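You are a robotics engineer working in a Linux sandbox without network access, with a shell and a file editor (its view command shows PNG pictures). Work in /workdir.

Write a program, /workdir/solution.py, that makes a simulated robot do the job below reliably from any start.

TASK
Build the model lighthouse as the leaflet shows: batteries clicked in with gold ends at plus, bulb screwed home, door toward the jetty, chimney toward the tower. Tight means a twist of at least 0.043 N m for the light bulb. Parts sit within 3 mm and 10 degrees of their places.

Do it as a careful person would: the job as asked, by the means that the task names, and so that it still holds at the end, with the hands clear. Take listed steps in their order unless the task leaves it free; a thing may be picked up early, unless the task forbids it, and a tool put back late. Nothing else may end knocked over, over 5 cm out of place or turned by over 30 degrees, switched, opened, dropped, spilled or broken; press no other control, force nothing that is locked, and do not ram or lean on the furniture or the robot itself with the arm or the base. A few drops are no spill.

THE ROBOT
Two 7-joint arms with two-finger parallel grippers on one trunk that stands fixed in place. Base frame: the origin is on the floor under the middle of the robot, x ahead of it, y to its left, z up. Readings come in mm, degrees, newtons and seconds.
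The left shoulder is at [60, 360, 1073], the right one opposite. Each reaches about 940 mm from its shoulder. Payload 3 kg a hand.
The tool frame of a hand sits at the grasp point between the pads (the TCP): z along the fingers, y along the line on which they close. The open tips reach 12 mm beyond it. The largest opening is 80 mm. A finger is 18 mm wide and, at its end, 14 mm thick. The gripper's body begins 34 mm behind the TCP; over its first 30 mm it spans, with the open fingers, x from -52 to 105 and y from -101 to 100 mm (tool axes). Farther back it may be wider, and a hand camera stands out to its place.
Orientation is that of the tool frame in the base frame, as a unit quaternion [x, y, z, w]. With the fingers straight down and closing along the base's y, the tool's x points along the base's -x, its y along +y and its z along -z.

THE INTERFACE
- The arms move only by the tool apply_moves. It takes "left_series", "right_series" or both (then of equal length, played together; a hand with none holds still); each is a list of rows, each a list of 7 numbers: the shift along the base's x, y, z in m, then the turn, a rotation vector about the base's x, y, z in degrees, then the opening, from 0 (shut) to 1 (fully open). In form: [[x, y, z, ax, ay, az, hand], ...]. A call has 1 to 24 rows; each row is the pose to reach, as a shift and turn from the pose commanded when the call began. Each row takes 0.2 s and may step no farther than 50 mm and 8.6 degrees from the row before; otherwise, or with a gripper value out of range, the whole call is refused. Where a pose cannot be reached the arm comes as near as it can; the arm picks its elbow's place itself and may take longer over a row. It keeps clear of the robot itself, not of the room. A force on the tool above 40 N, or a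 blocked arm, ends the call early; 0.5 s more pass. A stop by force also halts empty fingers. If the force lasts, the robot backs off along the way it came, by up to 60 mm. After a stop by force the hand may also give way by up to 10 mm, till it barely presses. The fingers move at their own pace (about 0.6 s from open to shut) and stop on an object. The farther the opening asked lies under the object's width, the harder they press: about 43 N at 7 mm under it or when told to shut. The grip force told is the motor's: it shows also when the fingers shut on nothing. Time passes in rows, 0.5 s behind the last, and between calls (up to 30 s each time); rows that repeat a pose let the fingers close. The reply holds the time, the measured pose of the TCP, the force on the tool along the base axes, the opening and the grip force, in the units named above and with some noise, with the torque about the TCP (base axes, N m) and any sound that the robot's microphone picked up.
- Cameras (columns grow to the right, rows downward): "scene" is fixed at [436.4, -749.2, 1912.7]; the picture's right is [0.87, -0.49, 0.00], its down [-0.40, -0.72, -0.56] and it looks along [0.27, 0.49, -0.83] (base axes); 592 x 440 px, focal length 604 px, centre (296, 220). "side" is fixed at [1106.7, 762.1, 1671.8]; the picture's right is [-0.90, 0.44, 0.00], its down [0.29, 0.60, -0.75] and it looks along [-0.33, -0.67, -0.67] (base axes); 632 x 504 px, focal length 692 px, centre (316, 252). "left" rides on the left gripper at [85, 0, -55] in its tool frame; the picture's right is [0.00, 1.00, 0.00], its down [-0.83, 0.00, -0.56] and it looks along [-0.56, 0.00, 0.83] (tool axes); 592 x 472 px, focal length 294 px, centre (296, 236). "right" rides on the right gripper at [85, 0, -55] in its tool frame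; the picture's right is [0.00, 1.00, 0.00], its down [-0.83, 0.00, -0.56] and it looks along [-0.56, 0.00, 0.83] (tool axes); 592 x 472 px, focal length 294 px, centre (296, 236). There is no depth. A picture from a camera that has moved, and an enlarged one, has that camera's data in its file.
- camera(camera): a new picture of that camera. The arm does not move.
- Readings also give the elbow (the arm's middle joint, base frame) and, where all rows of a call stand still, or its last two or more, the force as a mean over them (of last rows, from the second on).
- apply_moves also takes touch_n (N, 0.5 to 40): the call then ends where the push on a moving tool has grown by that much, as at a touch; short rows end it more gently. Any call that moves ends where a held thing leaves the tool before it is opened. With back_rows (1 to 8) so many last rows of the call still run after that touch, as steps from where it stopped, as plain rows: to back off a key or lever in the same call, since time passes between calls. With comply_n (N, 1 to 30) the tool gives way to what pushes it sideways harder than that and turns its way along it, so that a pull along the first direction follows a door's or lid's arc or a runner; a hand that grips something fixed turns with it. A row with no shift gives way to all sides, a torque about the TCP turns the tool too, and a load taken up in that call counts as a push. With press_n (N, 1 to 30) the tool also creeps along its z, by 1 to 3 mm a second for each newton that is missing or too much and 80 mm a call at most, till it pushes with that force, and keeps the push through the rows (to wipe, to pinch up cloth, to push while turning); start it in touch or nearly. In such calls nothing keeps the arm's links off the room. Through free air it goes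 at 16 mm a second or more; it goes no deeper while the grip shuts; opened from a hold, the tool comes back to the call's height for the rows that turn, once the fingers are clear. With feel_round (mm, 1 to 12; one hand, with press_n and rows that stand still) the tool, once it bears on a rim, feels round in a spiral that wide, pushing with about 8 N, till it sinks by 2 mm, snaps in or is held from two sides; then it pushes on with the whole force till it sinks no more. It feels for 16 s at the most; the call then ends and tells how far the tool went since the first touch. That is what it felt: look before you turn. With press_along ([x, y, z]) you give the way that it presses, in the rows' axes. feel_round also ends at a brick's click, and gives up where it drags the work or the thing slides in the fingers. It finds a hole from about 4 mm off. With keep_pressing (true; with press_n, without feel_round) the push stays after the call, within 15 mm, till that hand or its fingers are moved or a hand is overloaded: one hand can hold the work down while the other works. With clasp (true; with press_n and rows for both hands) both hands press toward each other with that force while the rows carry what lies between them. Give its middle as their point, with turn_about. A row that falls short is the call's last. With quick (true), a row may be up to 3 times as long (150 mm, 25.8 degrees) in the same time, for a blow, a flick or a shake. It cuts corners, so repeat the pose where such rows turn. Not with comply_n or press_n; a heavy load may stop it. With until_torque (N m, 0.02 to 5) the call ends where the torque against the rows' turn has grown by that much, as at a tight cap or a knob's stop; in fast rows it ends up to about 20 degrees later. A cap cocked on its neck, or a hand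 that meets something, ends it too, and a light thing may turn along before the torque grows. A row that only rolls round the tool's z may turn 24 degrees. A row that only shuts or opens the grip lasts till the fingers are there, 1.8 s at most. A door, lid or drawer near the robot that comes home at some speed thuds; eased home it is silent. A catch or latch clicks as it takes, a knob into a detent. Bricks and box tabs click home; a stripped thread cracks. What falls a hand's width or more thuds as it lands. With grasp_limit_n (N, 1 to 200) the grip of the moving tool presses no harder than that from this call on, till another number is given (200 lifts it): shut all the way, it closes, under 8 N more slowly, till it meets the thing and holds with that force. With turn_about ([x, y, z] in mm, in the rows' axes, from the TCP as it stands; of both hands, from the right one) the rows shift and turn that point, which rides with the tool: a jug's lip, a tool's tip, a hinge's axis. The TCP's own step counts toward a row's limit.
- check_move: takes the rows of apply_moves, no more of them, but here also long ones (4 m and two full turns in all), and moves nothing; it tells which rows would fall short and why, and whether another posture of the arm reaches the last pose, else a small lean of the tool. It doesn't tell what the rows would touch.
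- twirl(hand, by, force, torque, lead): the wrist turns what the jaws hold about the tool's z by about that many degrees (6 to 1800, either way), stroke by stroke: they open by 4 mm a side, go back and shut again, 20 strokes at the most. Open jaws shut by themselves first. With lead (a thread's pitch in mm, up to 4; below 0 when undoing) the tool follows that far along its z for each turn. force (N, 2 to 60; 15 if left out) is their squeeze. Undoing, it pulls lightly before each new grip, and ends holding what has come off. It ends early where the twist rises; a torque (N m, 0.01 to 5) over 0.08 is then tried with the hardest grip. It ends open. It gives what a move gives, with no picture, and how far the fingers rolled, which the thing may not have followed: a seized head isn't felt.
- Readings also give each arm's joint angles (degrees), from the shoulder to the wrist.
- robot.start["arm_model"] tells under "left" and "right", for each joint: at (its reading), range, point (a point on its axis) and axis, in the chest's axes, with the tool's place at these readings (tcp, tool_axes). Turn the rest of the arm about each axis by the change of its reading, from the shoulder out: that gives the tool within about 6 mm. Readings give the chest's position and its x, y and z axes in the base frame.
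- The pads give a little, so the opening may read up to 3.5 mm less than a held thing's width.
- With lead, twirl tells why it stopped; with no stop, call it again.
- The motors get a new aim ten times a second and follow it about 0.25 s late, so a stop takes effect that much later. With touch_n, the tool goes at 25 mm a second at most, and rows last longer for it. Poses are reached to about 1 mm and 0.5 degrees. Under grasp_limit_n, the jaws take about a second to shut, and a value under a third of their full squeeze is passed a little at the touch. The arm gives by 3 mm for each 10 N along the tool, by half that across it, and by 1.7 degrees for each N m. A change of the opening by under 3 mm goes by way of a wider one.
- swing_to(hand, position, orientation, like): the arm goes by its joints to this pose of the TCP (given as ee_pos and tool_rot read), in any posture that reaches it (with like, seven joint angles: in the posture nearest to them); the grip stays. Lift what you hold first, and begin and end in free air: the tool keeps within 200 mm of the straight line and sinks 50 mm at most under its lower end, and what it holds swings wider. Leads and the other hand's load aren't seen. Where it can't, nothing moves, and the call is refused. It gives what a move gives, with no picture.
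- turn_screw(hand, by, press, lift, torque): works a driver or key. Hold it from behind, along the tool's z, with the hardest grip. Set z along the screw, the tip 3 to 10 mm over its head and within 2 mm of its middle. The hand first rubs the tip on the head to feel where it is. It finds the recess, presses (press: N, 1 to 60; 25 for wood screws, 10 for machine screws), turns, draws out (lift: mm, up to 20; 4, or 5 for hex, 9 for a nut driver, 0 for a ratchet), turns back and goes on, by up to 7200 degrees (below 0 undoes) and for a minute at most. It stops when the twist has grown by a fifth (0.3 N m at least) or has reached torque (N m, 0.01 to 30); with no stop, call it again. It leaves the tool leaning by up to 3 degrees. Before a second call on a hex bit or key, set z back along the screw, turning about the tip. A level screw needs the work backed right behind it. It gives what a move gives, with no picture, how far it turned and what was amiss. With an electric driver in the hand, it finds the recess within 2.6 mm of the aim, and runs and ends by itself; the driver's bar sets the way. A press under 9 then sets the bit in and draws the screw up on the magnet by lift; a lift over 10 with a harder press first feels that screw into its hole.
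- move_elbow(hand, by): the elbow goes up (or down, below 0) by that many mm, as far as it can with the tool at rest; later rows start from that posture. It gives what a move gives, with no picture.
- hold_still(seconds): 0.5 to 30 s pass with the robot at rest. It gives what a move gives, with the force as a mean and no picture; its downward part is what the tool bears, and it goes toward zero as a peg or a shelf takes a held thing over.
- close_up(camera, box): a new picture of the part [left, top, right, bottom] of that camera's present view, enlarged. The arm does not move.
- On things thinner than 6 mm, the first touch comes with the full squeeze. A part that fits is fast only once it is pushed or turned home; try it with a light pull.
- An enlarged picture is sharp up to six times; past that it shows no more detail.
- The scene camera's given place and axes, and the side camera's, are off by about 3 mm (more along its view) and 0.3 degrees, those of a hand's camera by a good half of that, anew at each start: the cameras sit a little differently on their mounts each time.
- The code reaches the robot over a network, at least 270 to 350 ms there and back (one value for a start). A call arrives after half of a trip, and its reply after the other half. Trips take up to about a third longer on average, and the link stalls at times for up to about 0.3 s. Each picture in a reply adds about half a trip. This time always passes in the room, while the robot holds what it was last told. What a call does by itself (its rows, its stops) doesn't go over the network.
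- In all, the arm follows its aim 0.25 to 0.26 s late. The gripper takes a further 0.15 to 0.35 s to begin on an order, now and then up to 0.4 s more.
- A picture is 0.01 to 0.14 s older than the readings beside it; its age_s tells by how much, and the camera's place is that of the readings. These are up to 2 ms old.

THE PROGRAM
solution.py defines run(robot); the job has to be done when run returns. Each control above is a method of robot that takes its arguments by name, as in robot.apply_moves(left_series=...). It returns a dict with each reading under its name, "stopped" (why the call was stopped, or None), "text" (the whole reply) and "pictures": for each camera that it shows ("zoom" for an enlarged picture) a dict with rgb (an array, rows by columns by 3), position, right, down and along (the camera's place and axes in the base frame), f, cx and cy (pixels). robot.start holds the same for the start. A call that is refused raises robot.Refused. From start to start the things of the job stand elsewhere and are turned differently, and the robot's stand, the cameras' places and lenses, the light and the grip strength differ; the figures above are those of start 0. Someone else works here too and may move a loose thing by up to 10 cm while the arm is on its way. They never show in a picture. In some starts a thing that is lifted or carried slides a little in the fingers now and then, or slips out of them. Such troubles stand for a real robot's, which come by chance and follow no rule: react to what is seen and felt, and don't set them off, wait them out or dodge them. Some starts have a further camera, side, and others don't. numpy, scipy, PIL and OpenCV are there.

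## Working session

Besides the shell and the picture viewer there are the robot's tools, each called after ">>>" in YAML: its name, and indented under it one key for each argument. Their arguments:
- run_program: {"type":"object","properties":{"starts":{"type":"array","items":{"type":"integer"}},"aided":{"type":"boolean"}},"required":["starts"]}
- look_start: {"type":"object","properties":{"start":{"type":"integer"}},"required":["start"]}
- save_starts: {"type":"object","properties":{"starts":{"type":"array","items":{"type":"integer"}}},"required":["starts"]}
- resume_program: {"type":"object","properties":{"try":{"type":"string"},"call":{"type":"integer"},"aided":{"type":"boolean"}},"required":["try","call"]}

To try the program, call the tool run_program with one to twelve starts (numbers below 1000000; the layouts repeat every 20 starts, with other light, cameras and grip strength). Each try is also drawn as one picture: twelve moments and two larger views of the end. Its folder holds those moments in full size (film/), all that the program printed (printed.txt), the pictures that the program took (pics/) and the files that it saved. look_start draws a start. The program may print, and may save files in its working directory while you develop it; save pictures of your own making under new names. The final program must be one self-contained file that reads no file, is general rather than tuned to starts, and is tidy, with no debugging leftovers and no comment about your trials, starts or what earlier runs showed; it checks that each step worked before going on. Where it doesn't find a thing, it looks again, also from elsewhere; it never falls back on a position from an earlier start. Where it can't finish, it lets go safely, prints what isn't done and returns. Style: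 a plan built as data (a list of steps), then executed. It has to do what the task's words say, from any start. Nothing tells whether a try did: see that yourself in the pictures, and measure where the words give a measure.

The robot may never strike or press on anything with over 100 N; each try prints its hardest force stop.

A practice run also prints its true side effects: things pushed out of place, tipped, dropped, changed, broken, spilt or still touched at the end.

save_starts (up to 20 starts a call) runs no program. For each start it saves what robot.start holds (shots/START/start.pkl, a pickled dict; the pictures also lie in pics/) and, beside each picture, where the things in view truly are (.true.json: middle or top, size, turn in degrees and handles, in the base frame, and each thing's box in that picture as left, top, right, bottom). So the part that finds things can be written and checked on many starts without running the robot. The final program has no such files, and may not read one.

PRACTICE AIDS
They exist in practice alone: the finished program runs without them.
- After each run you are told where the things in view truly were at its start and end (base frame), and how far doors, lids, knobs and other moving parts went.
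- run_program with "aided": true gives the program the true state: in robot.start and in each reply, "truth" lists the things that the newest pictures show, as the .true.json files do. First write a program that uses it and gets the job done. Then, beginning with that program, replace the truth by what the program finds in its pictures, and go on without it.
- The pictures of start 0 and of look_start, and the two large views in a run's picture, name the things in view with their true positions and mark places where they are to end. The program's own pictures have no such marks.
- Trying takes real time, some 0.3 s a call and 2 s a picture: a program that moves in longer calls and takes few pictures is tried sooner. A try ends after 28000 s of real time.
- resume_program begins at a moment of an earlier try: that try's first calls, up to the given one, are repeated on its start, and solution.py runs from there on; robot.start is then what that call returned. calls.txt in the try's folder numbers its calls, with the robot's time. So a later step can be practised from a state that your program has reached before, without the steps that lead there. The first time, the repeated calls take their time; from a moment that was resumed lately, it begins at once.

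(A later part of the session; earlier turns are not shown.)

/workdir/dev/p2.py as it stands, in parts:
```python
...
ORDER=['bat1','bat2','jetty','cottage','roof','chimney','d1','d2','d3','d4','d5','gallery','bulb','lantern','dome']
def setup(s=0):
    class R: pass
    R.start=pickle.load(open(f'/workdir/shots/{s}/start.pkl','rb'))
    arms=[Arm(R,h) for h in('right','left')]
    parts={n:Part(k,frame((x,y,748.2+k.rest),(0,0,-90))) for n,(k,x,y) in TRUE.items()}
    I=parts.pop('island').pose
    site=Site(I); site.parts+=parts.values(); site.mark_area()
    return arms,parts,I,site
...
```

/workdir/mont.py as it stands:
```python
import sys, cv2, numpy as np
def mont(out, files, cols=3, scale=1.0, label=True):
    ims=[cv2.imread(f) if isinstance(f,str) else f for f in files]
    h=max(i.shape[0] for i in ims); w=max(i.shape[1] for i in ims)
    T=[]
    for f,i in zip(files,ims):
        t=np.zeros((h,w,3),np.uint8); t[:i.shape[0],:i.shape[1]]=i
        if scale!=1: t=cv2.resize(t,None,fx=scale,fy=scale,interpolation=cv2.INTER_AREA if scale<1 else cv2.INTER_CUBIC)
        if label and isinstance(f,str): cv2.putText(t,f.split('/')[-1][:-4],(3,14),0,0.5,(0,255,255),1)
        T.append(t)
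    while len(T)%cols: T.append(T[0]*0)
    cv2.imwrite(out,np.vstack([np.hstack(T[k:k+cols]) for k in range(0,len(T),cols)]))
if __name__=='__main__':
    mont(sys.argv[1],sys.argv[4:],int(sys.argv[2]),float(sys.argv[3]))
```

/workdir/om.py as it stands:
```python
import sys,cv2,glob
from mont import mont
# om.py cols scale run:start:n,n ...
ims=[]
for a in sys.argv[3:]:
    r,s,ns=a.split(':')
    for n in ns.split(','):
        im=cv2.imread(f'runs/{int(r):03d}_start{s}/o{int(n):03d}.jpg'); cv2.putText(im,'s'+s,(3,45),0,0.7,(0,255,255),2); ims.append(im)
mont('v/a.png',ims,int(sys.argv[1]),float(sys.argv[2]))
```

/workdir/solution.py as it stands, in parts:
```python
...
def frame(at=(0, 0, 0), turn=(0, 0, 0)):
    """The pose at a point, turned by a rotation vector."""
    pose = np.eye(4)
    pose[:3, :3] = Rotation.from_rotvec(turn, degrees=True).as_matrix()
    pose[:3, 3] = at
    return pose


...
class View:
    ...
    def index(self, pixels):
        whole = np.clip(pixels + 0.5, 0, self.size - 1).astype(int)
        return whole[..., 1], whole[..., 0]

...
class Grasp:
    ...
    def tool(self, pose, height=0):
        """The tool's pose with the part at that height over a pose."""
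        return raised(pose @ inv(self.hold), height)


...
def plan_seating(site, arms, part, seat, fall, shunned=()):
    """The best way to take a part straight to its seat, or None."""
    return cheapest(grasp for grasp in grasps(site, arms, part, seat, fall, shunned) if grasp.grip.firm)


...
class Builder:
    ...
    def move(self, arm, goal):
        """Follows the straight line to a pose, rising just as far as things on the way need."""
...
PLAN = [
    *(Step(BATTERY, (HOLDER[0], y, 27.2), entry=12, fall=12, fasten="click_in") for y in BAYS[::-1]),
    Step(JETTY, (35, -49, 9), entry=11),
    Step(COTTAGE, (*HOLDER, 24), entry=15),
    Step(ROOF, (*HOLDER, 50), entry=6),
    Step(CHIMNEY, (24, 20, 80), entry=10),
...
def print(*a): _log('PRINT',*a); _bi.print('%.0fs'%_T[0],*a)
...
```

View /workdir/runs/016_start13/film.png

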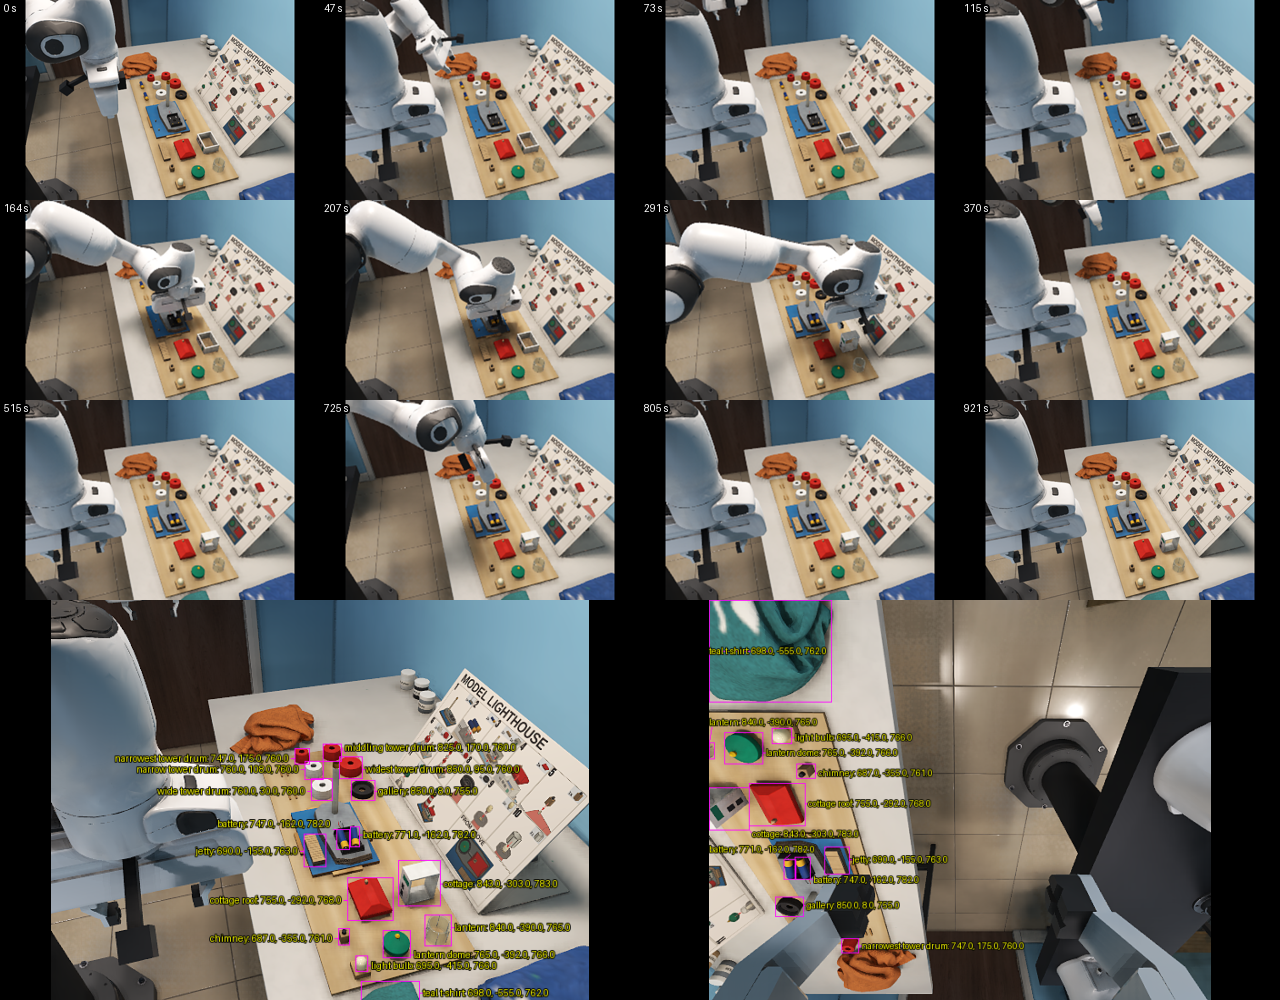

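```bash
cd /workdir && python3 om.py 3 0.7 16:13:33,35,37,38,39,41; grep -n -A12 'PLAN cottage' runs/016_start13/log.txt | head -16 | cut -c1-200
```

```text
145:254/120 PLAN cottage right 56 cost 5.1 rise 0.0 [ 844.7 -290.5  773.5   89.9   -0.     0. ] [ 759.9 -162.5  797.5   90.2    0.     0. ]
146-260/121     mv r move<travel [ 845.4 -290.7  834.1   90.1    0.2   -0.2] F [0.5, 0.4, -0.5] w 73.4
147-260/122   TRUE lighthouse board [765.0, -120.0, 750.0] -90.0 0
148-260/122   LOC 35 grip cottage q0.79 c1.00 [ 844.8 -289.8  747.5] d [0.1 0.7 0. ] [-0.  0. -0.] 0.3s
149-263/123     mv r settle<grip [ 844.9 -290.   794.1   89.6   -0.2   -0. ] F [0.6, 0.0, -0.2] w 74.0
150-266/124     mv r grip<_c [ 844.1 -289.8  774.3   89.9   -0.     0.2] F [0.3, 0.7, 0.0] w 74.1
151-266/125   LOC 36 grip cottage q0.69 c1.00 [ 844.9 -289.6  747.5] d [0.1 0.2 0. ] [ 0.  0. -0.] 0.3s
152-266/125   LOC 37 grip cottage q0.79 c1.00 [ 845.  -290.1  747.8] d [ 0.2 -0.3  0.3] [-0.1  0.1  0.1] 0.3s
153-272/126     mv r set_opening<grip<_c [ 844.1 -289.8  774.3   89.9   -0.     0.2] F [-0.4, -0.1, 1.1] w 55.9
154-274/127     mv r lift<insert [ 844.4 -288.8  794.1   89.9   -0.     0.2] F [0.4, -0.1, -0.8] w 55.9
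155-277/128     mv r move<travel [ 761.4 -161.9  832.4   90.3   -0.6    0.3] F [3.4, -0.3, 5.6] w 55.8
156-277/129   TRUE cottage [762.0, -182.0, 825.0] -92.0 77
157-277/129   TRUE jetty [690.0, -155.0, 763.0] -90.0 0
--
169:290/135 PLAN cottage right 56 cost 4.1 rise 0.0 [ 844.8 -289.8  773.5   89.9   -0.     0. ] [ 759.9 -162.5  797.5   90.2    0.     0. ]
170-293/136     mv r move<travel [ 845.  -289.1  834.4   89.8   -0.1    0.1] F [0.0, -0.6, 0.6] w 71.6
```

View /workdir/v/a.png

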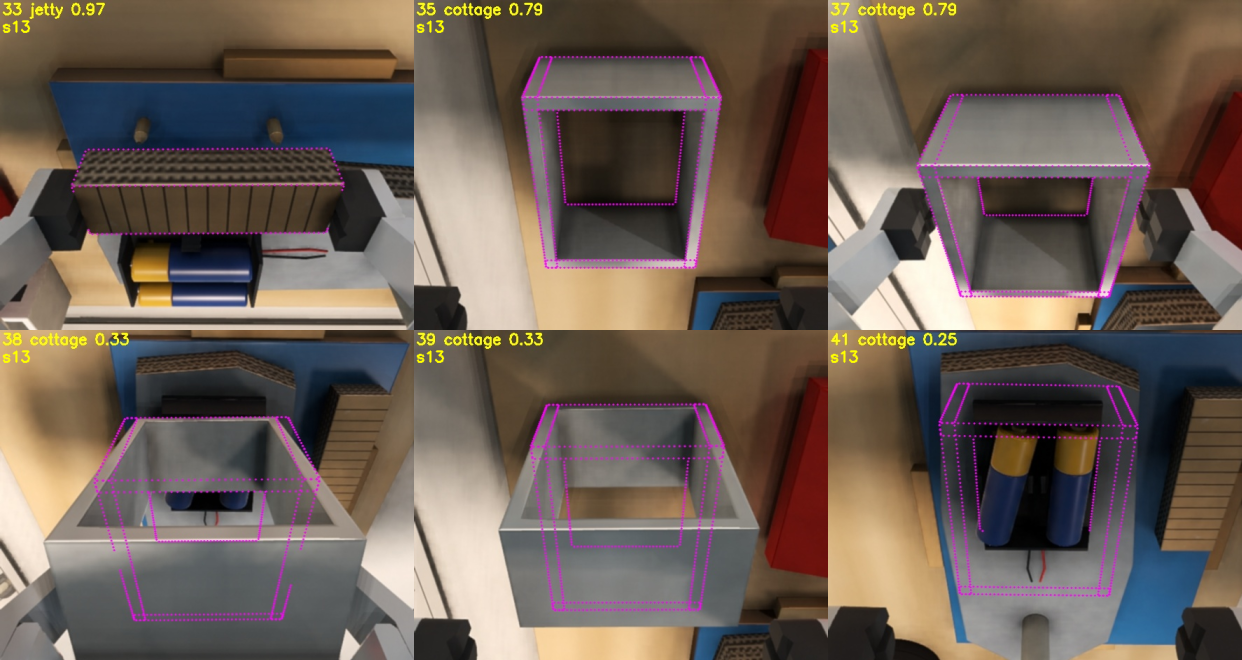

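```bash
cd /workdir && cat > dev/r1.py <<'E'

def run(robot):
    import pickle
    arm=None
    def tr(r,tag):
        for t in r.get('truth') or []:
            if t['name'] in('cottage',): print(tag,'%.1f'%r['time_s'],r['right_ee_pos'],r['right_contact_force'],r['right_gripper_width'],t['centre'],t['yaw'],t['tilt'])
    tr(robot.camera(camera='right'),'start')
    def mv(d,n):
        rows=[[d[0]*(i+1)/n/1000,d[1]*(i+1)/n/1000,d[2]*(i+1)/n/1000,0,0,0,0] for i in range(n)]
        r=robot.apply_moves(right_series=rows); print(r['stopped'])
        tr(robot.camera(camera='right'),'mv')
    mv((0,0,40),2)
    mv((0,0,30),2)
    for k in range(6): mv((-14,21,0),1)
    mv((0,0,0),5)
E
cat src/[1-9]_*.py dev/r1.py > solution.py
cat > /tmp/x.py <<'E'
exec(open('/workdir/dev/p2.py').read().split("if __name__")[0])
arms,parts,I,site=setup(13)
for n,step in list(zip(ORDER,PLAN))[:3]: parts[n].pose=I@frame(step.seat); parts[n].built_in=True
step=PLAN[3]; g=plan_seating(site,arms,parts['cottage'],I@frame(step.seat),0)
b=Builder.__new__(Builder); b.site=site; b.held=g; arm=g.arm; arm.pose=g.tool(g.pick,20); arm.width=56
arm.play=lambda poses,**k:[print(p[:3,3], (p@g.hold)[2,3].round(1)) for p in poses]
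b.move(arm,g.tool(g.place,step.entry+14))
E
python3 /tmp/x.py
```

```text
[ 845.  -290.   818.2] 792.2
[ 832.9 -271.7  818.2] 792.2
[ 820.7 -253.4  825.2] 799.2
[ 808.6 -235.1  827.6] 801.6
[ 796.4 -216.9  827.6] 801.6
[ 784.3 -198.6  827.6] 801.6
[ 772.1 -180.3  827.6] 801.6
[ 760.  -162.   827.6] 801.6
[ 760.  -162.   827.2] 801.2
[ 760.  -162.   827.2] 801.2
[ 760.  -162.   827.2] 801.2
```

>>> resume_program:
  try: "016_start13"
  call: 127
  aided: true

```text
start 13: the program crashed; ended at 265 s after 1 calls; force stops 0; side effects: lh house is still touched; picture: runs/017_start13/film.png
truly, at the start (base frame, mm): cottage middle [845.0, -290.0, 764.0], turned -90.0 degrees; cottage roof middle [755.0, -292.0, 768.0], turned -90.0 degrees; chimney middle [687.0, -355.0, 761.0], turned -90.0 degrees; jetty middle [683.0, -280.0, 754.0], turned -90.0 degrees; widest tower drum middle [850.0, 95.0, 760.0], turned -90.0 degrees; wide tower drum middle [760.0, 30.0, 760.0], turned -90.0 degrees; middling tower drum middle [825.0, 170.0, 760.0], turned -90.0 degrees; narrow tower drum middle [760.0, 108.0, 760.0], turned -90.0 degrees; narrowest tower drum middle [747.0, 175.0, 760.0], turned -90.0 degrees; gallery middle [850.0, 8.0, 755.0], turned -90.0 degrees; lantern middle [840.0, -390.0, 765.0], turned -90.0 degrees; lantern dome middle [765.0, -392.0, 766.0], turned -90.0 degrees; battery middle [690.0, 130.0, 756.0], turned -90.0 degrees; battery middle [690.0, 40.0, 756.0], turned -90.0 degrees; light bulb middle [695.0, -415.0, 766.0], turned -90.0 degrees; orange t-shirt middle [717.0, 315.0, 765.0]
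truly, at the end (base frame, mm): cottage middle [846.0, -290.0, 784.0], turned -90.0 degrees; cottage roof middle [755.0, -292.0, 768.0], turned -90.0 degrees; chimney middle [687.0, -355.0, 761.0], turned -90.0 degrees; jetty middle [690.0, -155.0, 763.0], turned -90.0 degrees; widest tower drum middle [850.0, 95.0, 760.0], turned -90.0 degrees; wide tower drum middle [760.0, 30.0, 760.0], turned -90.0 degrees; middling tower drum middle [825.0, 170.0, 760.0], turned -90.0 degrees; narrow tower drum middle [760.0, 108.0, 760.0], turned -90.0 degrees; narrowest tower drum middle [747.0, 175.0, 760.0], turned -90.0 degrees; gallery middle [850.0, 8.0, 755.0], turned -90.0 degrees; lantern middle [840.0, -390.0, 765.0], turned -90.0 degrees; lantern dome middle [765.0, -392.0, 766.0], turned -90.0 degrees; battery middle [748.0, -163.0, 782.0], turned -89.0 degrees; battery middle [772.0, -163.0, 782.0], turned -90.0 degrees; light bulb middle [695.0, -415.0, 766.0], turned -90.0 degrees; lighthouse board middle [765.0, -120.0, 750.0], turned -90.0 degrees
Traceback (most recent call last):
  File "solution.py", line 1321, in run
    tr(robot.camera(camera='right'),'start')
    ~~^^^^^^^^^^^^^^^^^^^^^^^^^^^^^^^^^^^^^^
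  File "solution.py", line 1320, in tr
    if t['name'] in('cottage',): print(tag,'%.1f'%r['time_s'],r['right_ee_pos'],r['right_contact_force'],r['right_gripper_width'],t['centre'],t['yaw'],t['tilt'])
                                                  ~^^^^^^^^^^
KeyError: 'time_s'
```

```bash
cd /workdir && sed -i "s/'%.1f'%r\['time_s'\],r\['right_ee_pos'\],r\['right_contact_force'\],r\['right_gripper_width'\],//; s/print(r\['stopped'\])/print(r['time_s'],r['right_ee_pos'],r['right_contact_force'],r['right_gripper_width'],r['stopped'])/; s/mv((0,0,30),2)/mv((0,0,10),1)/" dev/r1.py && cat src/[1-9]_*.py dev/r1.py > solution.py
```

```text
(no output)
```

>>> resume_program:
  try: "016_start13"
  call: 127
  aided: true

```text
start 13: the program ran to its end; ended at 283 s after 19 calls; force stops 0; side effects: lh house is still touched; picture: runs/018_start13/film.png
truly, at the start (base frame, mm): cottage middle [845.0, -290.0, 764.0], turned -90.0 degrees; cottage roof middle [755.0, -292.0, 768.0], turned -90.0 degrees; chimney middle [687.0, -355.0, 761.0], turned -90.0 degrees; jetty middle [683.0, -280.0, 754.0], turned -90.0 degrees; widest tower drum middle [850.0, 95.0, 760.0], turned -90.0 degrees; wide tower drum middle [760.0, 30.0, 760.0], turned -90.0 degrees; middling tower drum middle [825.0, 170.0, 760.0], turned -90.0 degrees; narrow tower drum middle [760.0, 108.0, 760.0], turned -90.0 degrees; narrowest tower drum middle [747.0, 175.0, 760.0], turned -90.0 degrees; gallery middle [850.0, 8.0, 755.0], turned -90.0 degrees; lantern middle [840.0, -390.0, 765.0], turned -90.0 degrees; lantern dome middle [765.0, -392.0, 766.0], turned -90.0 degrees; battery middle [690.0, 130.0, 756.0], turned -90.0 degrees; battery middle [690.0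, 40.0, 756.0], turned -90.0 degrees; light bulb middle [695.0, -415.0, 766.0], turned -90.0 degrees; orange t-shirt middle [717.0, 315.0, 765.0]
truly, at the end (base frame, mm): cottage middle [761.0, -163.0, 834.0], turned -90.0 degrees; cottage roof middle [755.0, -292.0, 768.0], turned -90.0 degrees; chimney middle [687.0, -355.0, 761.0], turned -90.0 degrees; jetty middle [690.0, -155.0, 763.0], turned -90.0 degrees; widest tower drum middle [850.0, 95.0, 760.0], turned -90.0 degrees; wide tower drum middle [760.0, 30.0, 760.0], turned -90.0 degrees; middling tower drum middle [825.0, 170.0, 760.0], turned -90.0 degrees; narrow tower drum middle [760.0, 108.0, 760.0], turned -90.0 degrees; narrowest tower drum middle [747.0, 175.0, 760.0], turned -90.0 degrees; gallery middle [850.0, 8.0, 755.0], turned -90.0 degrees; lantern middle [840.0, -390.0, 765.0], turned -90.0 degrees; lantern dome middle [765.0, -392.0, 766.0], turned -90.0 degrees; battery middle [748.0, -163.0, 782.0], turned -89.0 degrees; battery middle [772.0, -163.0, 782.0], turned -90.0 degrees; light bulb middle [695.0, -415.0, 766.0], turned -90.0 degrees; model island middle [740.0, -121.0, 825.0], turned -90.0 degrees
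start [846.0, -289.0, 784.0] -90.0 0
266.1 [844.5, -289.3, 838.1] [0.3, 0.2, -0.9] 55.9 None
mv [844.0, -290.0, 825.0] -90.0 0
267.7 [844.2, -289.2, 848.1] [0.5, -0.4, 0.3] 55.5 None
mv [845.0, -290.0, 835.0] -90.0 0
269.5 [830.3, -268.7, 847.7] [-0.4, 0.1, -0.5] 55.5 None
mv [831.0, -269.0, 834.0] -90.0 0
271.8 [816.5, -248.1, 847.7] [0.7, -0.5, 0.1] 55.5 None
mv [817.0, -249.0, 834.0] -90.0 0
273.6 [802.4, -226.6, 847.3] [0.6, 0.2, -0.3] 55.5 None
mv [803.0, -228.0, 834.0] -90.0 0
275.4 [789.7, -206.0, 847.9] [-0.7, -0.3, 0.4] 55.5 None
mv [790.0, -207.0, 834.0] -90.0 0
277.2 [776.4, -184.3, 847.4] [-0.4, 0.4, -0.3] 55.5 None
mv [776.0, -186.0, 834.0] -90.0 0
279.0 [760.8, -163.1, 847.5] [-0.3, -0.1, 0.6] 55.5 None
mv [761.0, -164.0, 834.0] -90.0 0
282.3 [761.3, -162.5, 847.2] [-0.4, 0.2, 0.0] 55.5 None
mv [761.0, -163.0, 834.0] -90.0 0
```

```bash
cd /workdir && python3 - <<'E'
s=open('dev/r1.py').read()
s=s[:s.index("    tr(robot.camera(camera='right'),'start')")]+'''
    P=np.array([[ 845.,  -290.,   818.2],[ 832.9, -271.7,  818.2],[ 820.7, -253.4,  825.2],[ 808.6, -235.1,  827.6],[ 796.4, -216.9,  827.6],[ 784.3, -198.6,  827.6],[ 772.1, -180.3,  827.6],[ 760.,  -162.,   827.6]])
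    at=np.array([844.4,-288.8,794.1])
    for chunk in (P[:4],P[4:5],P[5:6],P[6:7],P[7:]):
        r=robot.apply_moves(right_series=[[*(p-at)/1000,0,0,0,0] for p in chunk]); at=chunk[-1]
        print(r['time_s'],r['right_ee_pos'],r['right_contact_force'],r['right_gripper_width'],r['stopped'])
        tr(robot.camera(camera='right'),'mv')
'''
open('dev/r1.py','w').write(s)
E
cat src/[1-9]_*.py dev/r1.py > solution.py
```

```text
(no output)
```

>>> resume_program:
  try: "016_start13"
  call: 127
  aided: true

```text
start 13: the program ran to its end; ended at 273 s after 10 calls; force stops 0; side effects: lh house is still touched; picture: runs/019_start13/film.png
truly, at the start (base frame, mm): cottage middle [845.0, -290.0, 764.0], turned -90.0 degrees; cottage roof middle [755.0, -292.0, 768.0], turned -90.0 degrees; chimney middle [687.0, -355.0, 761.0], turned -90.0 degrees; jetty middle [683.0, -280.0, 754.0], turned -90.0 degrees; widest tower drum middle [850.0, 95.0, 760.0], turned -90.0 degrees; wide tower drum middle [760.0, 30.0, 760.0], turned -90.0 degrees; middling tower drum middle [825.0, 170.0, 760.0], turned -90.0 degrees; narrow tower drum middle [760.0, 108.0, 760.0], turned -90.0 degrees; narrowest tower drum middle [747.0, 175.0, 760.0], turned -90.0 degrees; gallery middle [850.0, 8.0, 755.0], turned -90.0 degrees; lantern middle [840.0, -390.0, 765.0], turned -90.0 degrees; lantern dome middle [765.0, -392.0, 766.0], turned -90.0 degrees; battery middle [690.0, 130.0, 756.0], turned -90.0 degrees; battery middle [690.0, 40.0, 756.0], turned -90.0 degrees; light bulb middle [695.0, -415.0, 766.0], turned -90.0 degrees; orange t-shirt middle [717.0, 315.0, 765.0]
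truly, at the end (base frame, mm): cottage middle [761.0, -164.0, 819.0], turned -90.0 degrees; cottage roof middle [755.0, -292.0, 768.0], turned -90.0 degrees; chimney middle [687.0, -355.0, 761.0], turned -90.0 degrees; jetty middle [690.0, -155.0, 763.0], turned -90.0 degrees; widest tower drum middle [850.0, 95.0, 760.0], turned -90.0 degrees; wide tower drum middle [760.0, 30.0, 760.0], turned -90.0 degrees; middling tower drum middle [825.0, 170.0, 760.0], turned -90.0 degrees; narrow tower drum middle [760.0, 108.0, 760.0], turned -90.0 degrees; narrowest tower drum middle [747.0, 175.0, 760.0], turned -90.0 degrees; gallery middle [850.0, 8.0, 755.0], turned -90.0 degrees; lantern middle [840.0, -390.0, 765.0], turned -90.0 degrees; lantern dome middle [765.0, -392.0, 766.0], turned -90.0 degrees; battery middle [748.0, -163.0, 782.0], turned -89.0 degrees; battery middle [772.0, -163.0, 782.0], turned -90.0 degrees; light bulb middle [695.0, -415.0, 766.0], turned -90.0 degrees; model island middle [740.0, -121.0, 825.0], turned -90.0 degrees
265.9 [809.8, -236.6, 831.5] [0.4, -0.1, 0.4] 56.0 None
mv [810.0, -237.0, 818.0] -90.0 0
267.4 [797.7, -218.9, 830.9] [0.7, -0.4, -0.2] 56.0 None
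mv [797.0, -218.0, 818.0] -90.0 0
269.1 [785.0, -200.4, 830.6] [0.0, -1.3, 0.3] 56.0 None
mv [785.0, -200.0, 818.0] -90.0 0
270.9 [772.6, -181.9, 831.4] [0.7, 0.0, -0.5] 56.0 None
mv [773.0, -183.0, 818.0] -90.0 0
272.5 [761.0, -163.0, 831.7] [-0.1, 0.9, -0.7] 56.0 None
mv [761.0, -164.0, 818.0] -90.0 0
```

```bash
cd /workdir && grep -A12 'PLAN cottage' runs/016_start14/log.txt | grep -v LOC | cut -c1-170; grep -A12 'PLAN jetty' runs/016_start13/log.txt | grep -v -E 'LOC|TRUE' | cut -c1-170; ls runs/016_start13 runs/019_start13; cat runs/019_start13/calls.txt | tail -14
```

```text
237/117 PLAN cottage right 56 cost 5.0 rise 0.0 [ 844.  -289.8  774.6   90.     0.     0. ] [ 759.2 -162.   798.6   90.     0.    -0. ]
243/118     mv r move<travel [ 843.6 -291.9  834.7   90.2    0.     0.3] F [1.7, 0.4, 0.7] w 71.9
243/119   TRUE lighthouse board [765.0, -120.0, 750.0] -90.0 0
245/120     mv r settle<grip [ 845.2 -290.3  796.3   90.2    0.     0.3] F [0.2, 0.7, -0.7] w 71.9
247/121     mv r settle<grip [ 844.4 -289.7  797.2   89.5   -0.3   -0.2] F [-0.2, 1.5, -0.5] w 71.9
248/122     mv r settle<grip [ 844.9 -290.8  795.7   89.8    0.2   -0.1] F [-1.1, -0.6, -0.2] w 71.9
249/123     mv r settle<grip [ 843.7 -290.1  797.2   89.8    0.1   -0.1] F [0.4, -0.4, 0.9] w 71.9
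251/124     mv r settle<grip [ 843.5 -290.1  796.    89.8    0.1   -0.1] F [0.1, 0.4, -0.6] w 71.9
252/125     mv r settle<grip [ 844.7 -291.1  797.2   90.2   -0.1    0.1] F [0.0, 0.0, 0.2] w 71.9
254/126     mv r grip<_c [ 844.5 -289.3  774.4   90.2   -0.1    0.1] F [0.4, 0.0, 0.0] w 71.9
258/128     mv r set_opening<grip<_c [ 844.5 -289.2  774.5   89.7   -0.1    0.1] F [-0.7, -0.2, -0.3] w 55.7
223/104 PLAN jetty right 74 cost 4.0 rise 0.0 [ 682.6 -280.4  762.5    0.    -0.     0. ] [ 690.9 -155.7  771.5    0.2   -0.     0. ]
230/105     mv r move<travel [ 681.7 -281.   822.7    0.1   -0.2   -0.2] F [-0.2, -0.6, 0.6] w 79.9
232/107     mv r settle<grip [ 684.  -281.6  776.3   -0.3   -0.1    0.3] F [-1.6, -0.8, 0.4] w 79.9
234/108     mv r settle<grip [ 683.2 -280.3  776.4   -0.3   -0.     0.3] F [-0.1, 0.6, 0.3] w 79.9
236/109     mv r grip<_c [ 683.3 -280.4  762.5   -0.5    0.3   -0.5] F [-1.0, -0.2, 0.0] w 79.9
239/111     mv r set_opening<grip<_c [ 683.2 -280.4  762.5   -0.5    0.3   -0.5] F [0.3, 0.2, -0.8] w 73.6
241/112     mv r lift<insert [ 682.7 -279.9  783.3   -0.5    0.3   -0.5] F [0.2, 0.0, -0.1] w 73.6
244/113     mv r move<travel [ 691.3 -155.7  795.9    0.1   -0.    -0.3] F [0.1, -0.5, -0.5] w 73.6
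246/115     mv r settle<insert [ 691.1 -156.8  786.     0.1    0.5   -0.6] F [1.0, -0.3, 0.4] w 73.6
runs/016_start13:
calls.txt
film
film.png
log.txt
o001.jpg
o002.jpg
o003.jpg
o004.jpg
o005.jpg
o006.jpg
o007.jpg
o008.jpg
o009.jpg
o010.jpg
o011.jpg
o012.jpg
o013.jpg
o014.jpg
o015.jpg
o016.jpg
o017.jpg
o018.jpg
o019.jpg
o020.jpg
o021.jpg
o022.jpg
o023.jpg
o024.jpg
o025.jpg
o026.jpg
o027.jpg
o028.jpg
o029.jpg
o030.jpg
o031.jpg
o032.jpg
o033.jpg
o034.jpg
o035.jpg
o036.jpg
o037.jpg
o038.jpg
o039.jpg
o040.jpg
o041.jpg
o042.jpg
o043.jpg
o044.jpg
o045.jpg
o046.jpg
o047.jpg
o048.jpg
o049.jpg
o050.jpg
o051.jpg
o052.jpg
o053.jpg
o054.jpg
o055.jpg
o056.jpg
o057.jpg
o058.jpg
o059.jpg
o060.jpg
o061.jpg
o062.jpg
o063.jpg
o064.jpg
o065.jpg
o066.jpg
o067.jpg
o068.jpg
o069.jpg
o070.jpg
o071.jpg
o072.jpg
o073.jpg
o074.jpg
o075.jpg
o076.jpg
o077.jpg
o078.jpg
o079.jpg
o080.jpg
o081.jpg
o082.jpg
o083.jpg
o084.jpg
o085.jpg
o086.jpg
o087.jpg
o088.jpg
o089.jpg
o090.jpg
o091.jpg
o092.jpg
o093.jpg
o094.jpg
o095.jpg
o096.jpg
o097.jpg
o098.jpg
o099.jpg
o100.jpg
o101.jpg
o102.jpg
o103.jpg
o104.jpg
o105.jpg
o106.jpg
o107.jpg
o108.jpg
o109.jpg
o110.jpg
o111.jpg
o112.jpg
o113.jpg
o114.jpg
o115.jpg
o116.jpg
o117.jpg
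o118.jpg
o119.jpg
o120.jpg
o121.jpg
o122.jpg
o123.jpg
o124.jpg
o125.jpg
o126.jpg
o127.jpg
o128.jpg
o129.jpg
o130.jpg
o131.jpg
o132.jpg
o133.jpg
o134.jpg
o135.jpg
o136.jpg
o137.jpg
o138.jpg
o139.jpg
o140.jpg
o141.jpg
o142.jpg
o143.jpg
o144.jpg
o145.jpg
o146.jpg
o147.jpg
o148.jpg
o149.jpg
o150.jpg
o151.jpg
o152.jpg
o153.jpg
o154.jpg
o155.jpg
o156.jpg
o157.jpg
o158.jpg
o159.jpg
o160.jpg
o161.jpg
o162.jpg
o163.jpg
o164.jpg
o165.jpg
o166.jpg
o167.jpg
o168.jpg
o169.jpg
o170.jpg
o171.jpg
o172.jpg
o173.jpg
o174.jpg
o175.jpg
o176.jpg
o177.jpg
o178.jpg
o179.jpg
o180.jpg
o181.jpg
o182.jpg
o183.jpg
o184.jpg
o185.jpg
o186.jpg
o187.jpg
o188.jpg
o189.jpg
o190.jpg
o191.jpg
o192.jpg
o193.jpg
o194.jpg
o195.jpg
o196.jpg
o197.jpg
o198.jpg
o199.jpg
o200.jpg
o201.jpg
o202.jpg
o203.jpg
o204.jpg
o205.jpg
o206.jpg
o207.jpg
o208.jpg
o209.jpg
o210.jpg
o211.jpg
o212.jpg
o213.jpg
o214.jpg
o215.jpg
o216.jpg
o217.jpg
o218.jpg
o219.jpg
o220.jpg
o221.jpg
o222.jpg
o223.jpg
o224.jpg
o225.jpg
o226.jpg
o227.jpg
o228.jpg
o229.jpg
o230.jpg
o231.jpg
o232.jpg
o233.jpg
o234.jpg
o235.jpg
o236.jpg
o237.jpg
o238.jpg
o239.jpg
o240.jpg
o241.jpg
o242.jpg
o243.jpg
o244.jpg
o245.jpg
o246.jpg
o247.jpg
o248.jpg
o249.jpg
o250.jpg
o251.jpg
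o252.jpg
o253.jpg
o254.jpg
o255.jpg
o256.jpg
o257.jpg
o258.jpg
o259.jpg
o260.jpg
o261.jpg
o262.jpg
o263.jpg
o264.jpg
o265.jpg
o266.jpg
o267.jpg
o268.jpg
o269.jpg
o270.jpg
o271.jpg
o272.jpg
o273.jpg
o274.jpg
o275.jpg
o276.jpg
o277.jpg
o278.jpg
o279.jpg
o280.jpg
o281.jpg
o282.jpg
o283.jpg
o284.jpg
o285.jpg
o286.jpg
o287.jpg
o288.jpg
o289.jpg
o290.jpg
o291.jpg
o292.jpg
o293.jpg
o294.jpg
o295.jpg
o296.jpg
o297.jpg
o298.jpg
o299.jpg
o300.jpg
o301.jpg
o302.jpg
o303.jpg
o304.jpg
o305.jpg
o306.jpg
o307.jpg
o308.jpg
o309.jpg
o310.jpg
o311.jpg
o312.jpg
o313.jpg
o314.jpg
o315.jpg
o316.jpg
o317.jpg
o318.jpg
o319.jpg
o320.jpg
o321.jpg
o322.jpg
o323.jpg
o324.jpg
o325.jpg
o326.jpg
o327.jpg
o328.jpg
o329.jpg
o330.jpg
o331.jpg
o332.jpg
o333.jpg
o334.jpg
o335.jpg
o336.jpg
o337.jpg
o338.jpg
o339.jpg
o340.jpg
o341.jpg
o342.jpg
o343.jpg
o344.jpg
o345.jpg
o346.jpg
o347.jpg
o348.jpg
o349.jpg
o350.jpg
o351.jpg
o352.jpg
o353.jpg
o354.jpg
o355.jpg
o356.jpg
o357.jpg
o358.jpg
o359.jpg
o360.jpg
o361.jpg
o362.jpg
o363.jpg
o364.jpg
o365.jpg
o366.jpg
o367.jpg
o368.jpg
o369.jpg
o370.jpg
o371.jpg
o372.jpg
o373.jpg
o374.jpg
o375.jpg
o376.jpg
o377.jpg
o378.jpg
o379.jpg
o380.jpg
o381.jpg
o382.jpg
o383.jpg
o384.jpg
o385.jpg
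o386.jpg
o387.jpg
o388.jpg
o389.jpg
o390.jpg
o391.jpg
o392.jpg
o393.jpg
o394.jpg
o395.jpg
o396.jpg
o397.jpg
o398.jpg
o399.jpg
o400.jpg
o401.jpg
o402.jpg
o403.jpg
o404.jpg
o405.jpg
o406.jpg
o407.jpg
o408.jpg
o409.jpg
o410.jpg
o411.jpg
o412.jpg
o413.jpg
o414.jpg
o415.jpg
o416.jpg
o417.jpg
o418.jpg
o419.jpg
o420.jpg
o421.jpg
o422.jpg
o423.jpg
o424.jpg
o425.jpg
o426.jpg
o427.jpg
o428.jpg
o429.jpg
o430.jpg
o431.jpg
o432.jpg
o433.jpg
o434.jpg
o435.jpg
o436.jpg
o437.jpg
o438.jpg
o439.jpg
o440.jpg
o441.jpg
o442.jpg
o443.jpg
o444.jpg
o445.jpg
o446.jpg
o447.jpg
o448.jpg
o449.jpg
o450.jpg
o451.jpg
o452.jpg
o453.jpg
o454.jpg
o455.jpg
o456.jpg
o457.jpg
o458.jpg
o459.jpg
o460.jpg
o461.jpg
o462.jpg
o463.jpg
o464.jpg
o465.jpg
o466.jpg
o467.jpg
o468.jpg
o469.jpg
o470.jpg
o471.jpg
o472.jpg
o473.jpg
o474.jpg
o475.jpg
o476.jpg
o477.jpg
o478.jpg
o479.jpg
o480.jpg
o481.jpg
o482.jpg
o483.jpg
o484.jpg
o485.jpg
o486.jpg
o487.jpg
o488.jpg
o489.jpg
o490.jpg
o491.jpg
o492.jpg
o493.jpg
o494.jpg
o495.jpg
o496.jpg
o497.jpg
o498.jpg
o499.jpg
o500.jpg
o501.jpg
o502.jpg
o503.jpg
o504.jpg
o505.jpg
o506.jpg
o507.jpg
o508.jpg
o509.jpg
o510.jpg
o511.jpg
o512.jpg
o513.jpg
o514.jpg
o515.jpg
o516.jpg
o517.jpg
o518.jpg
o519.jpg
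o520.jpg
o521.jpg
o522.jpg
o523.jpg
o524.jpg
o525.jpg
o526.jpg
o527.jpg
o528.jpg
o529.jpg
o530.jpg
o531.jpg
o532.jpg
o533.jpg
o534.jpg
o535.jpg
o536.jpg
o537.jpg
o538.jpg
o539.jpg
o540.jpg
pics
printed.txt
solution.py
views.pkl

runs/019_start13:
calls.txt
film
film.png
pics
printed.txt
solution.py
124 266.0 s apply_moves
125 266.3 s close_up
126 271.8 s apply_moves
127 264.1 s apply_moves
128 265.9 s apply_moves
129 266.2 s camera
130 267.4 s apply_moves
131 267.8 s camera
132 269.1 s apply_moves
133 269.5 s camera
134 270.9 s apply_moves
135 271.2 s camera
136 272.5 s apply_moves
137 272.8 s camera
```

```bash
cd /workdir && grep -E 'PLAN|lift<insert' -A1 runs/016_start14/log.txt | grep -E 'PLAN|insert|move' | python3 -c "
import sys,re
E={'battery':12,'jetty':11,'cottage':15,'roof':6,'chimney':10,'widest':130,'wide':106,'middling':82,'narrow':58,'narrowest':34,'gallery':10,'bulb':8.2,'lantern':25,'dome':7}
prev=''
for l in sys.stdin:
    a=[[float(x) for x in m.split()] for m in re.findall(r'\[([-0-9. ]+)\]',l)]
    if 'PLAN' in l: n=l.split()[2]; P=a
    elif 'lift<insert' in l: z0=a[0][2]-P[0][2]
    elif 'lift<insert' in prev: print(n,round(z0,1),round(a[0][2]-P[1][2]-E[n]-14,1),end=' | ')
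    prev=l
"; echo; sed -n '/PLAN cottage/,/PLAN roof/p' runs/016_start14/log.txt | grep -v TRUE | tail -12 | cut -c1-170; cat runs/019_start13/pics/*0*right.json 2>/dev/null | head -c 600; ls runs/019_start13/pics | head -5
```

```text
battery 20.3 1.1 | battery 20.7 0.1 | jetty 19.5 -0.8 | cottage 20.6 -1.8 | roof 19.6 -0.9 | chimney 18.3 0.0 | widest 21.5 -1.5 | wide 19.8 -0.7 | middling 18.7 0.2 | narrow 19.1 -0.6 | narrowest 21.2 -0.4 | gallery 20.1 2.2 | bulb 18.8 -0.5 | lantern 19.6 1.0 | dome 20.6 0.8 | 
254/126     mv r grip<_c [ 844.5 -289.3  774.4   90.2   -0.1    0.1] F [0.4, 0.0, 0.0] w 71.9
254/127   LOC 36 grip cottage q0.81 c1.00 [ 844.5 -290.3  748.6] d [ 0.1  0.1 -0. ] [ 0. -0. -0.] 0.3s
258/128     mv r set_opening<grip<_c [ 844.5 -289.2  774.5   89.7   -0.1    0.1] F [-0.7, -0.2, -0.3] w 55.7
259/129     mv r lift<insert [ 844.8 -289.2  795.2   89.7   -0.1    0.1] F [0.5, -0.9, 0.7] w 55.7
262/130     mv r move<travel [ 758.3 -162.2  825.8   90.2    0.1   -0.2] F [-0.1, 0.3, 0.4] w 55.7
262/131   LOC 37 check_hold cottage q0.88 c0.85 [ 757.8 -163.1  799.9] d [0.2 0.4 0. ] [ 0.2  0.1 -0.3] 0.4s
265/132     mv r settle<insert [ 759.5 -161.   817.7   90.2   -0.2    0.1] F [-0.1, -0.5, -0.2] w 55.7
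268/133     mv r insert<bring [ 759.4 -160.9  798.2   89.7   -0.2    0.1] F [-1.1, -1.0, 1.8] w 55.7
269/134     mv r set_opening<let_go<try_step [ 759.3 -160.5  797.2   89.7   -0.2    0.1] F [0.5, 0.4, 0.7] w 62.7
272/135     mv r lift<let_go [ 760.2 -161.   842.4   89.7   -0.2    0.1] F [0.1, -0.9, -0.5] w 62.7
272/136   LOC 38 try_step cottage q0.80 c1.00 [ 759.  -161.9  772.4] d [-0.2  0.1 -0.2] [-0.1  0.  -0.3] 0.4s
272/136 PLAN roof right 58 cost 4.0 rise 0.0 [ 754.1 -291.7  768.1   90.     0.     0. ] [ 759.2 -162.   818.1   90.     0.    -0. ]
161_right.json
161_right.png
163_right.json
163_right.png
165_right.json
```

```bash
cd /workdir && python3 - <<'E'
s=open('dev/r1.py').read()
s=s.replace("for chunk in (P[:4],P[4:5],P[5:6],P[6:7],P[7:]):","P=np.r_[[[845,-290,818]],P+[0,0,30],P[-1:]+[0,0,30],P[-1:]+[0,0,30]]\n    for chunk in (P,P[-1:]):")
open('dev/r1.py','w').write(s)
E
cat src/[1-9]_*.py dev/r1.py > solution.py
```

```text
(no output)
```

>>> resume_program:
  try: "016_start13"
  call: 127
  aided: true

```text
start 13: the program ran to its end; ended at 270 s after 4 calls; force stops 0; side effects: lh house is still touched; picture: runs/020_start13/film.png
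truly, at the start (base frame, mm): cottage middle [845.0, -290.0, 764.0], turned -90.0 degrees; cottage roof middle [755.0, -292.0, 768.0], turned -90.0 degrees; chimney middle [687.0, -355.0, 761.0], turned -90.0 degrees; jetty middle [683.0, -280.0, 754.0], turned -90.0 degrees; widest tower drum middle [850.0, 95.0, 760.0], turned -90.0 degrees; wide tower drum middle [760.0, 30.0, 760.0], turned -90.0 degrees; middling tower drum middle [825.0, 170.0, 760.0], turned -90.0 degrees; narrow tower drum middle [760.0, 108.0, 760.0], turned -90.0 degrees; narrowest tower drum middle [747.0, 175.0, 760.0], turned -90.0 degrees; gallery middle [850.0, 8.0, 755.0], turned -90.0 degrees; lantern middle [840.0, -390.0, 765.0], turned -90.0 degrees; lantern dome middle [765.0, -392.0, 766.0], turned -90.0 degrees; battery middle [690.0, 130.0, 756.0], turned -90.0 degrees; battery middle [690.0, 40.0, 756.0], turned -90.0 degrees; light bulb middle [695.0, -415.0, 766.0], turned -90.0 degrees; orange t-shirt middle [717.0, 315.0, 765.0]
truly, at the end (base frame, mm): cottage middle [761.0, -162.0, 847.0], turned -90.0 degrees; cottage roof middle [755.0, -292.0, 768.0], turned -90.0 degrees; chimney middle [687.0, -355.0, 761.0], turned -90.0 degrees; jetty middle [690.0, -155.0, 763.0], turned -90.0 degrees; widest tower drum middle [850.0, 95.0, 760.0], turned -90.0 degrees; wide tower drum middle [760.0, 30.0, 760.0], turned -90.0 degrees; middling tower drum middle [825.0, 170.0, 760.0], turned -90.0 degrees; narrow tower drum middle [760.0, 108.0, 760.0], turned -90.0 degrees; narrowest tower drum middle [747.0, 175.0, 760.0], turned -90.0 degrees; gallery middle [850.0, 8.0, 755.0], turned -90.0 degrees; lantern middle [840.0, -390.0, 765.0], turned -90.0 degrees;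 lantern dome middle [765.0, -392.0, 766.0], turned -90.0 degrees; battery middle [748.0, -163.0, 782.0], turned -89.0 degrees; battery middle [772.0, -163.0, 782.0], turned -90.0 degrees; light bulb middle [695.0, -415.0, 766.0], turned -90.0 degrees; model island middle [740.0, -121.0, 825.0], turned -90.0 degrees
267.3 [760.9, -161.5, 860.7] [0.3, 0.0, 0.3] 56.0 None
mv [761.0, -163.0, 847.0] -90.0 0
268.9 [761.0, -161.6, 860.6] [0.1, 0.5, -0.5] 56.0 None
mv [761.0, -163.0, 847.0] -90.0 0
```

```bash
cd /workdir && python3 - <<'E'
s=open('dev/r1.py').read()
s=s.replace("P=np.r_[[[845,-290,818]],P+[0,0,30],P[-1:]+[0,0,30],P[-1:]+[0,0,30]]\n    for chunk in (P,P[-1:]):","P=np.r_[P,P[-1:],P[-1:],P[-1:]]\n    for chunk in (P,):")
s=s.replace("    at=np.array","    print(robot.start['right_ee_pos'],robot.start['right_contact_force'],robot.start['text'][:300])\n    at=np.array")
open('dev/r1.py','w').write(s)
E
cat src/[1-9]_*.py dev/r1.py > solution.py
```

```text
(no output)
```

>>> resume_program:
  try: "016_start13"
  call: 127
  aided: true

```text
start 13: the program ran to its end; ended at 268 s after 2 calls; force stops 0; side effects: lh house is still touched; picture: runs/021_start13/film.png
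truly, at the start (base frame, mm): cottage middle [845.0, -290.0, 764.0], turned -90.0 degrees; cottage roof middle [755.0, -292.0, 768.0], turned -90.0 degrees; chimney middle [687.0, -355.0, 761.0], turned -90.0 degrees; jetty middle [683.0, -280.0, 754.0], turned -90.0 degrees; widest tower drum middle [850.0, 95.0, 760.0], turned -90.0 degrees; wide tower drum middle [760.0, 30.0, 760.0], turned -90.0 degrees; middling tower drum middle [825.0, 170.0, 760.0], turned -90.0 degrees; narrow tower drum middle [760.0, 108.0, 760.0], turned -90.0 degrees; narrowest tower drum middle [747.0, 175.0, 760.0], turned -90.0 degrees; gallery middle [850.0, 8.0, 755.0], turned -90.0 degrees; lantern middle [840.0, -390.0, 765.0], turned -90.0 degrees; lantern dome middle [765.0, -392.0, 766.0], turned -90.0 degrees; battery middle [690.0, 130.0, 756.0], turned -90.0 degrees; battery middle [690.0, 40.0, 756.0], turned -90.0 degrees; light bulb middle [695.0, -415.0, 766.0], turned -90.0 degrees; orange t-shirt middle [717.0, 315.0, 765.0]
truly, at the end (base frame, mm): cottage middle [761.0, -161.0, 819.0], turned -90.0 degrees; cottage roof middle [755.0, -292.0, 768.0], turned -90.0 degrees; chimney middle [687.0, -355.0, 761.0], turned -90.0 degrees; jetty middle [690.0, -155.0, 763.0], turned -90.0 degrees; widest tower drum middle [850.0, 95.0, 760.0], turned -90.0 degrees; wide tower drum middle [760.0, 30.0, 760.0], turned -90.0 degrees; middling tower drum middle [825.0, 170.0, 760.0], turned -90.0 degrees; narrow tower drum middle [760.0, 108.0, 760.0], turned -90.0 degrees; narrowest tower drum middle [747.0, 175.0, 760.0], turned -90.0 degrees; gallery middle [850.0, 8.0, 755.0], turned -90.0 degrees; lantern middle [840.0, -390.0, 765.0], turned -90.0 degrees;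 lantern dome middle [765.0, -392.0, 766.0], turned -90.0 degrees; battery middle [748.0, -163.0, 782.0], turned -89.0 degrees; battery middle [772.0, -163.0, 782.0], turned -90.0 degrees; light bulb middle [695.0, -415.0, 766.0], turned -90.0 degrees; model island middle [740.0, -121.0, 825.0], turned -90.0 degrees
[845.7, -288.5, 797.7] [-0.7, 0.3, 0.8] time_s: 264.1
left_ee_pos: [450.2, 451.7, 1053.1]
left_tool_rot: [0.708, 0.706, 0.002, 0.0]
left_contact_force: [-0.8, -0.4, 0.2]
left_mean force: [0.3, 0.1, 0.13]
left_ft_torque: [0.02, 0.02, 0.02]
left_gripper_width: 80.0
left_gripper_force: 0.0
left_joint angles: [29.1, -32.0, -39.7, 145.9, -22.8
267.3 [761.1, -160.5, 831.9] [0.3, 0.0, 0.3] 56.0 None
mv [761.0, -161.0, 819.0] -90.0 0
```

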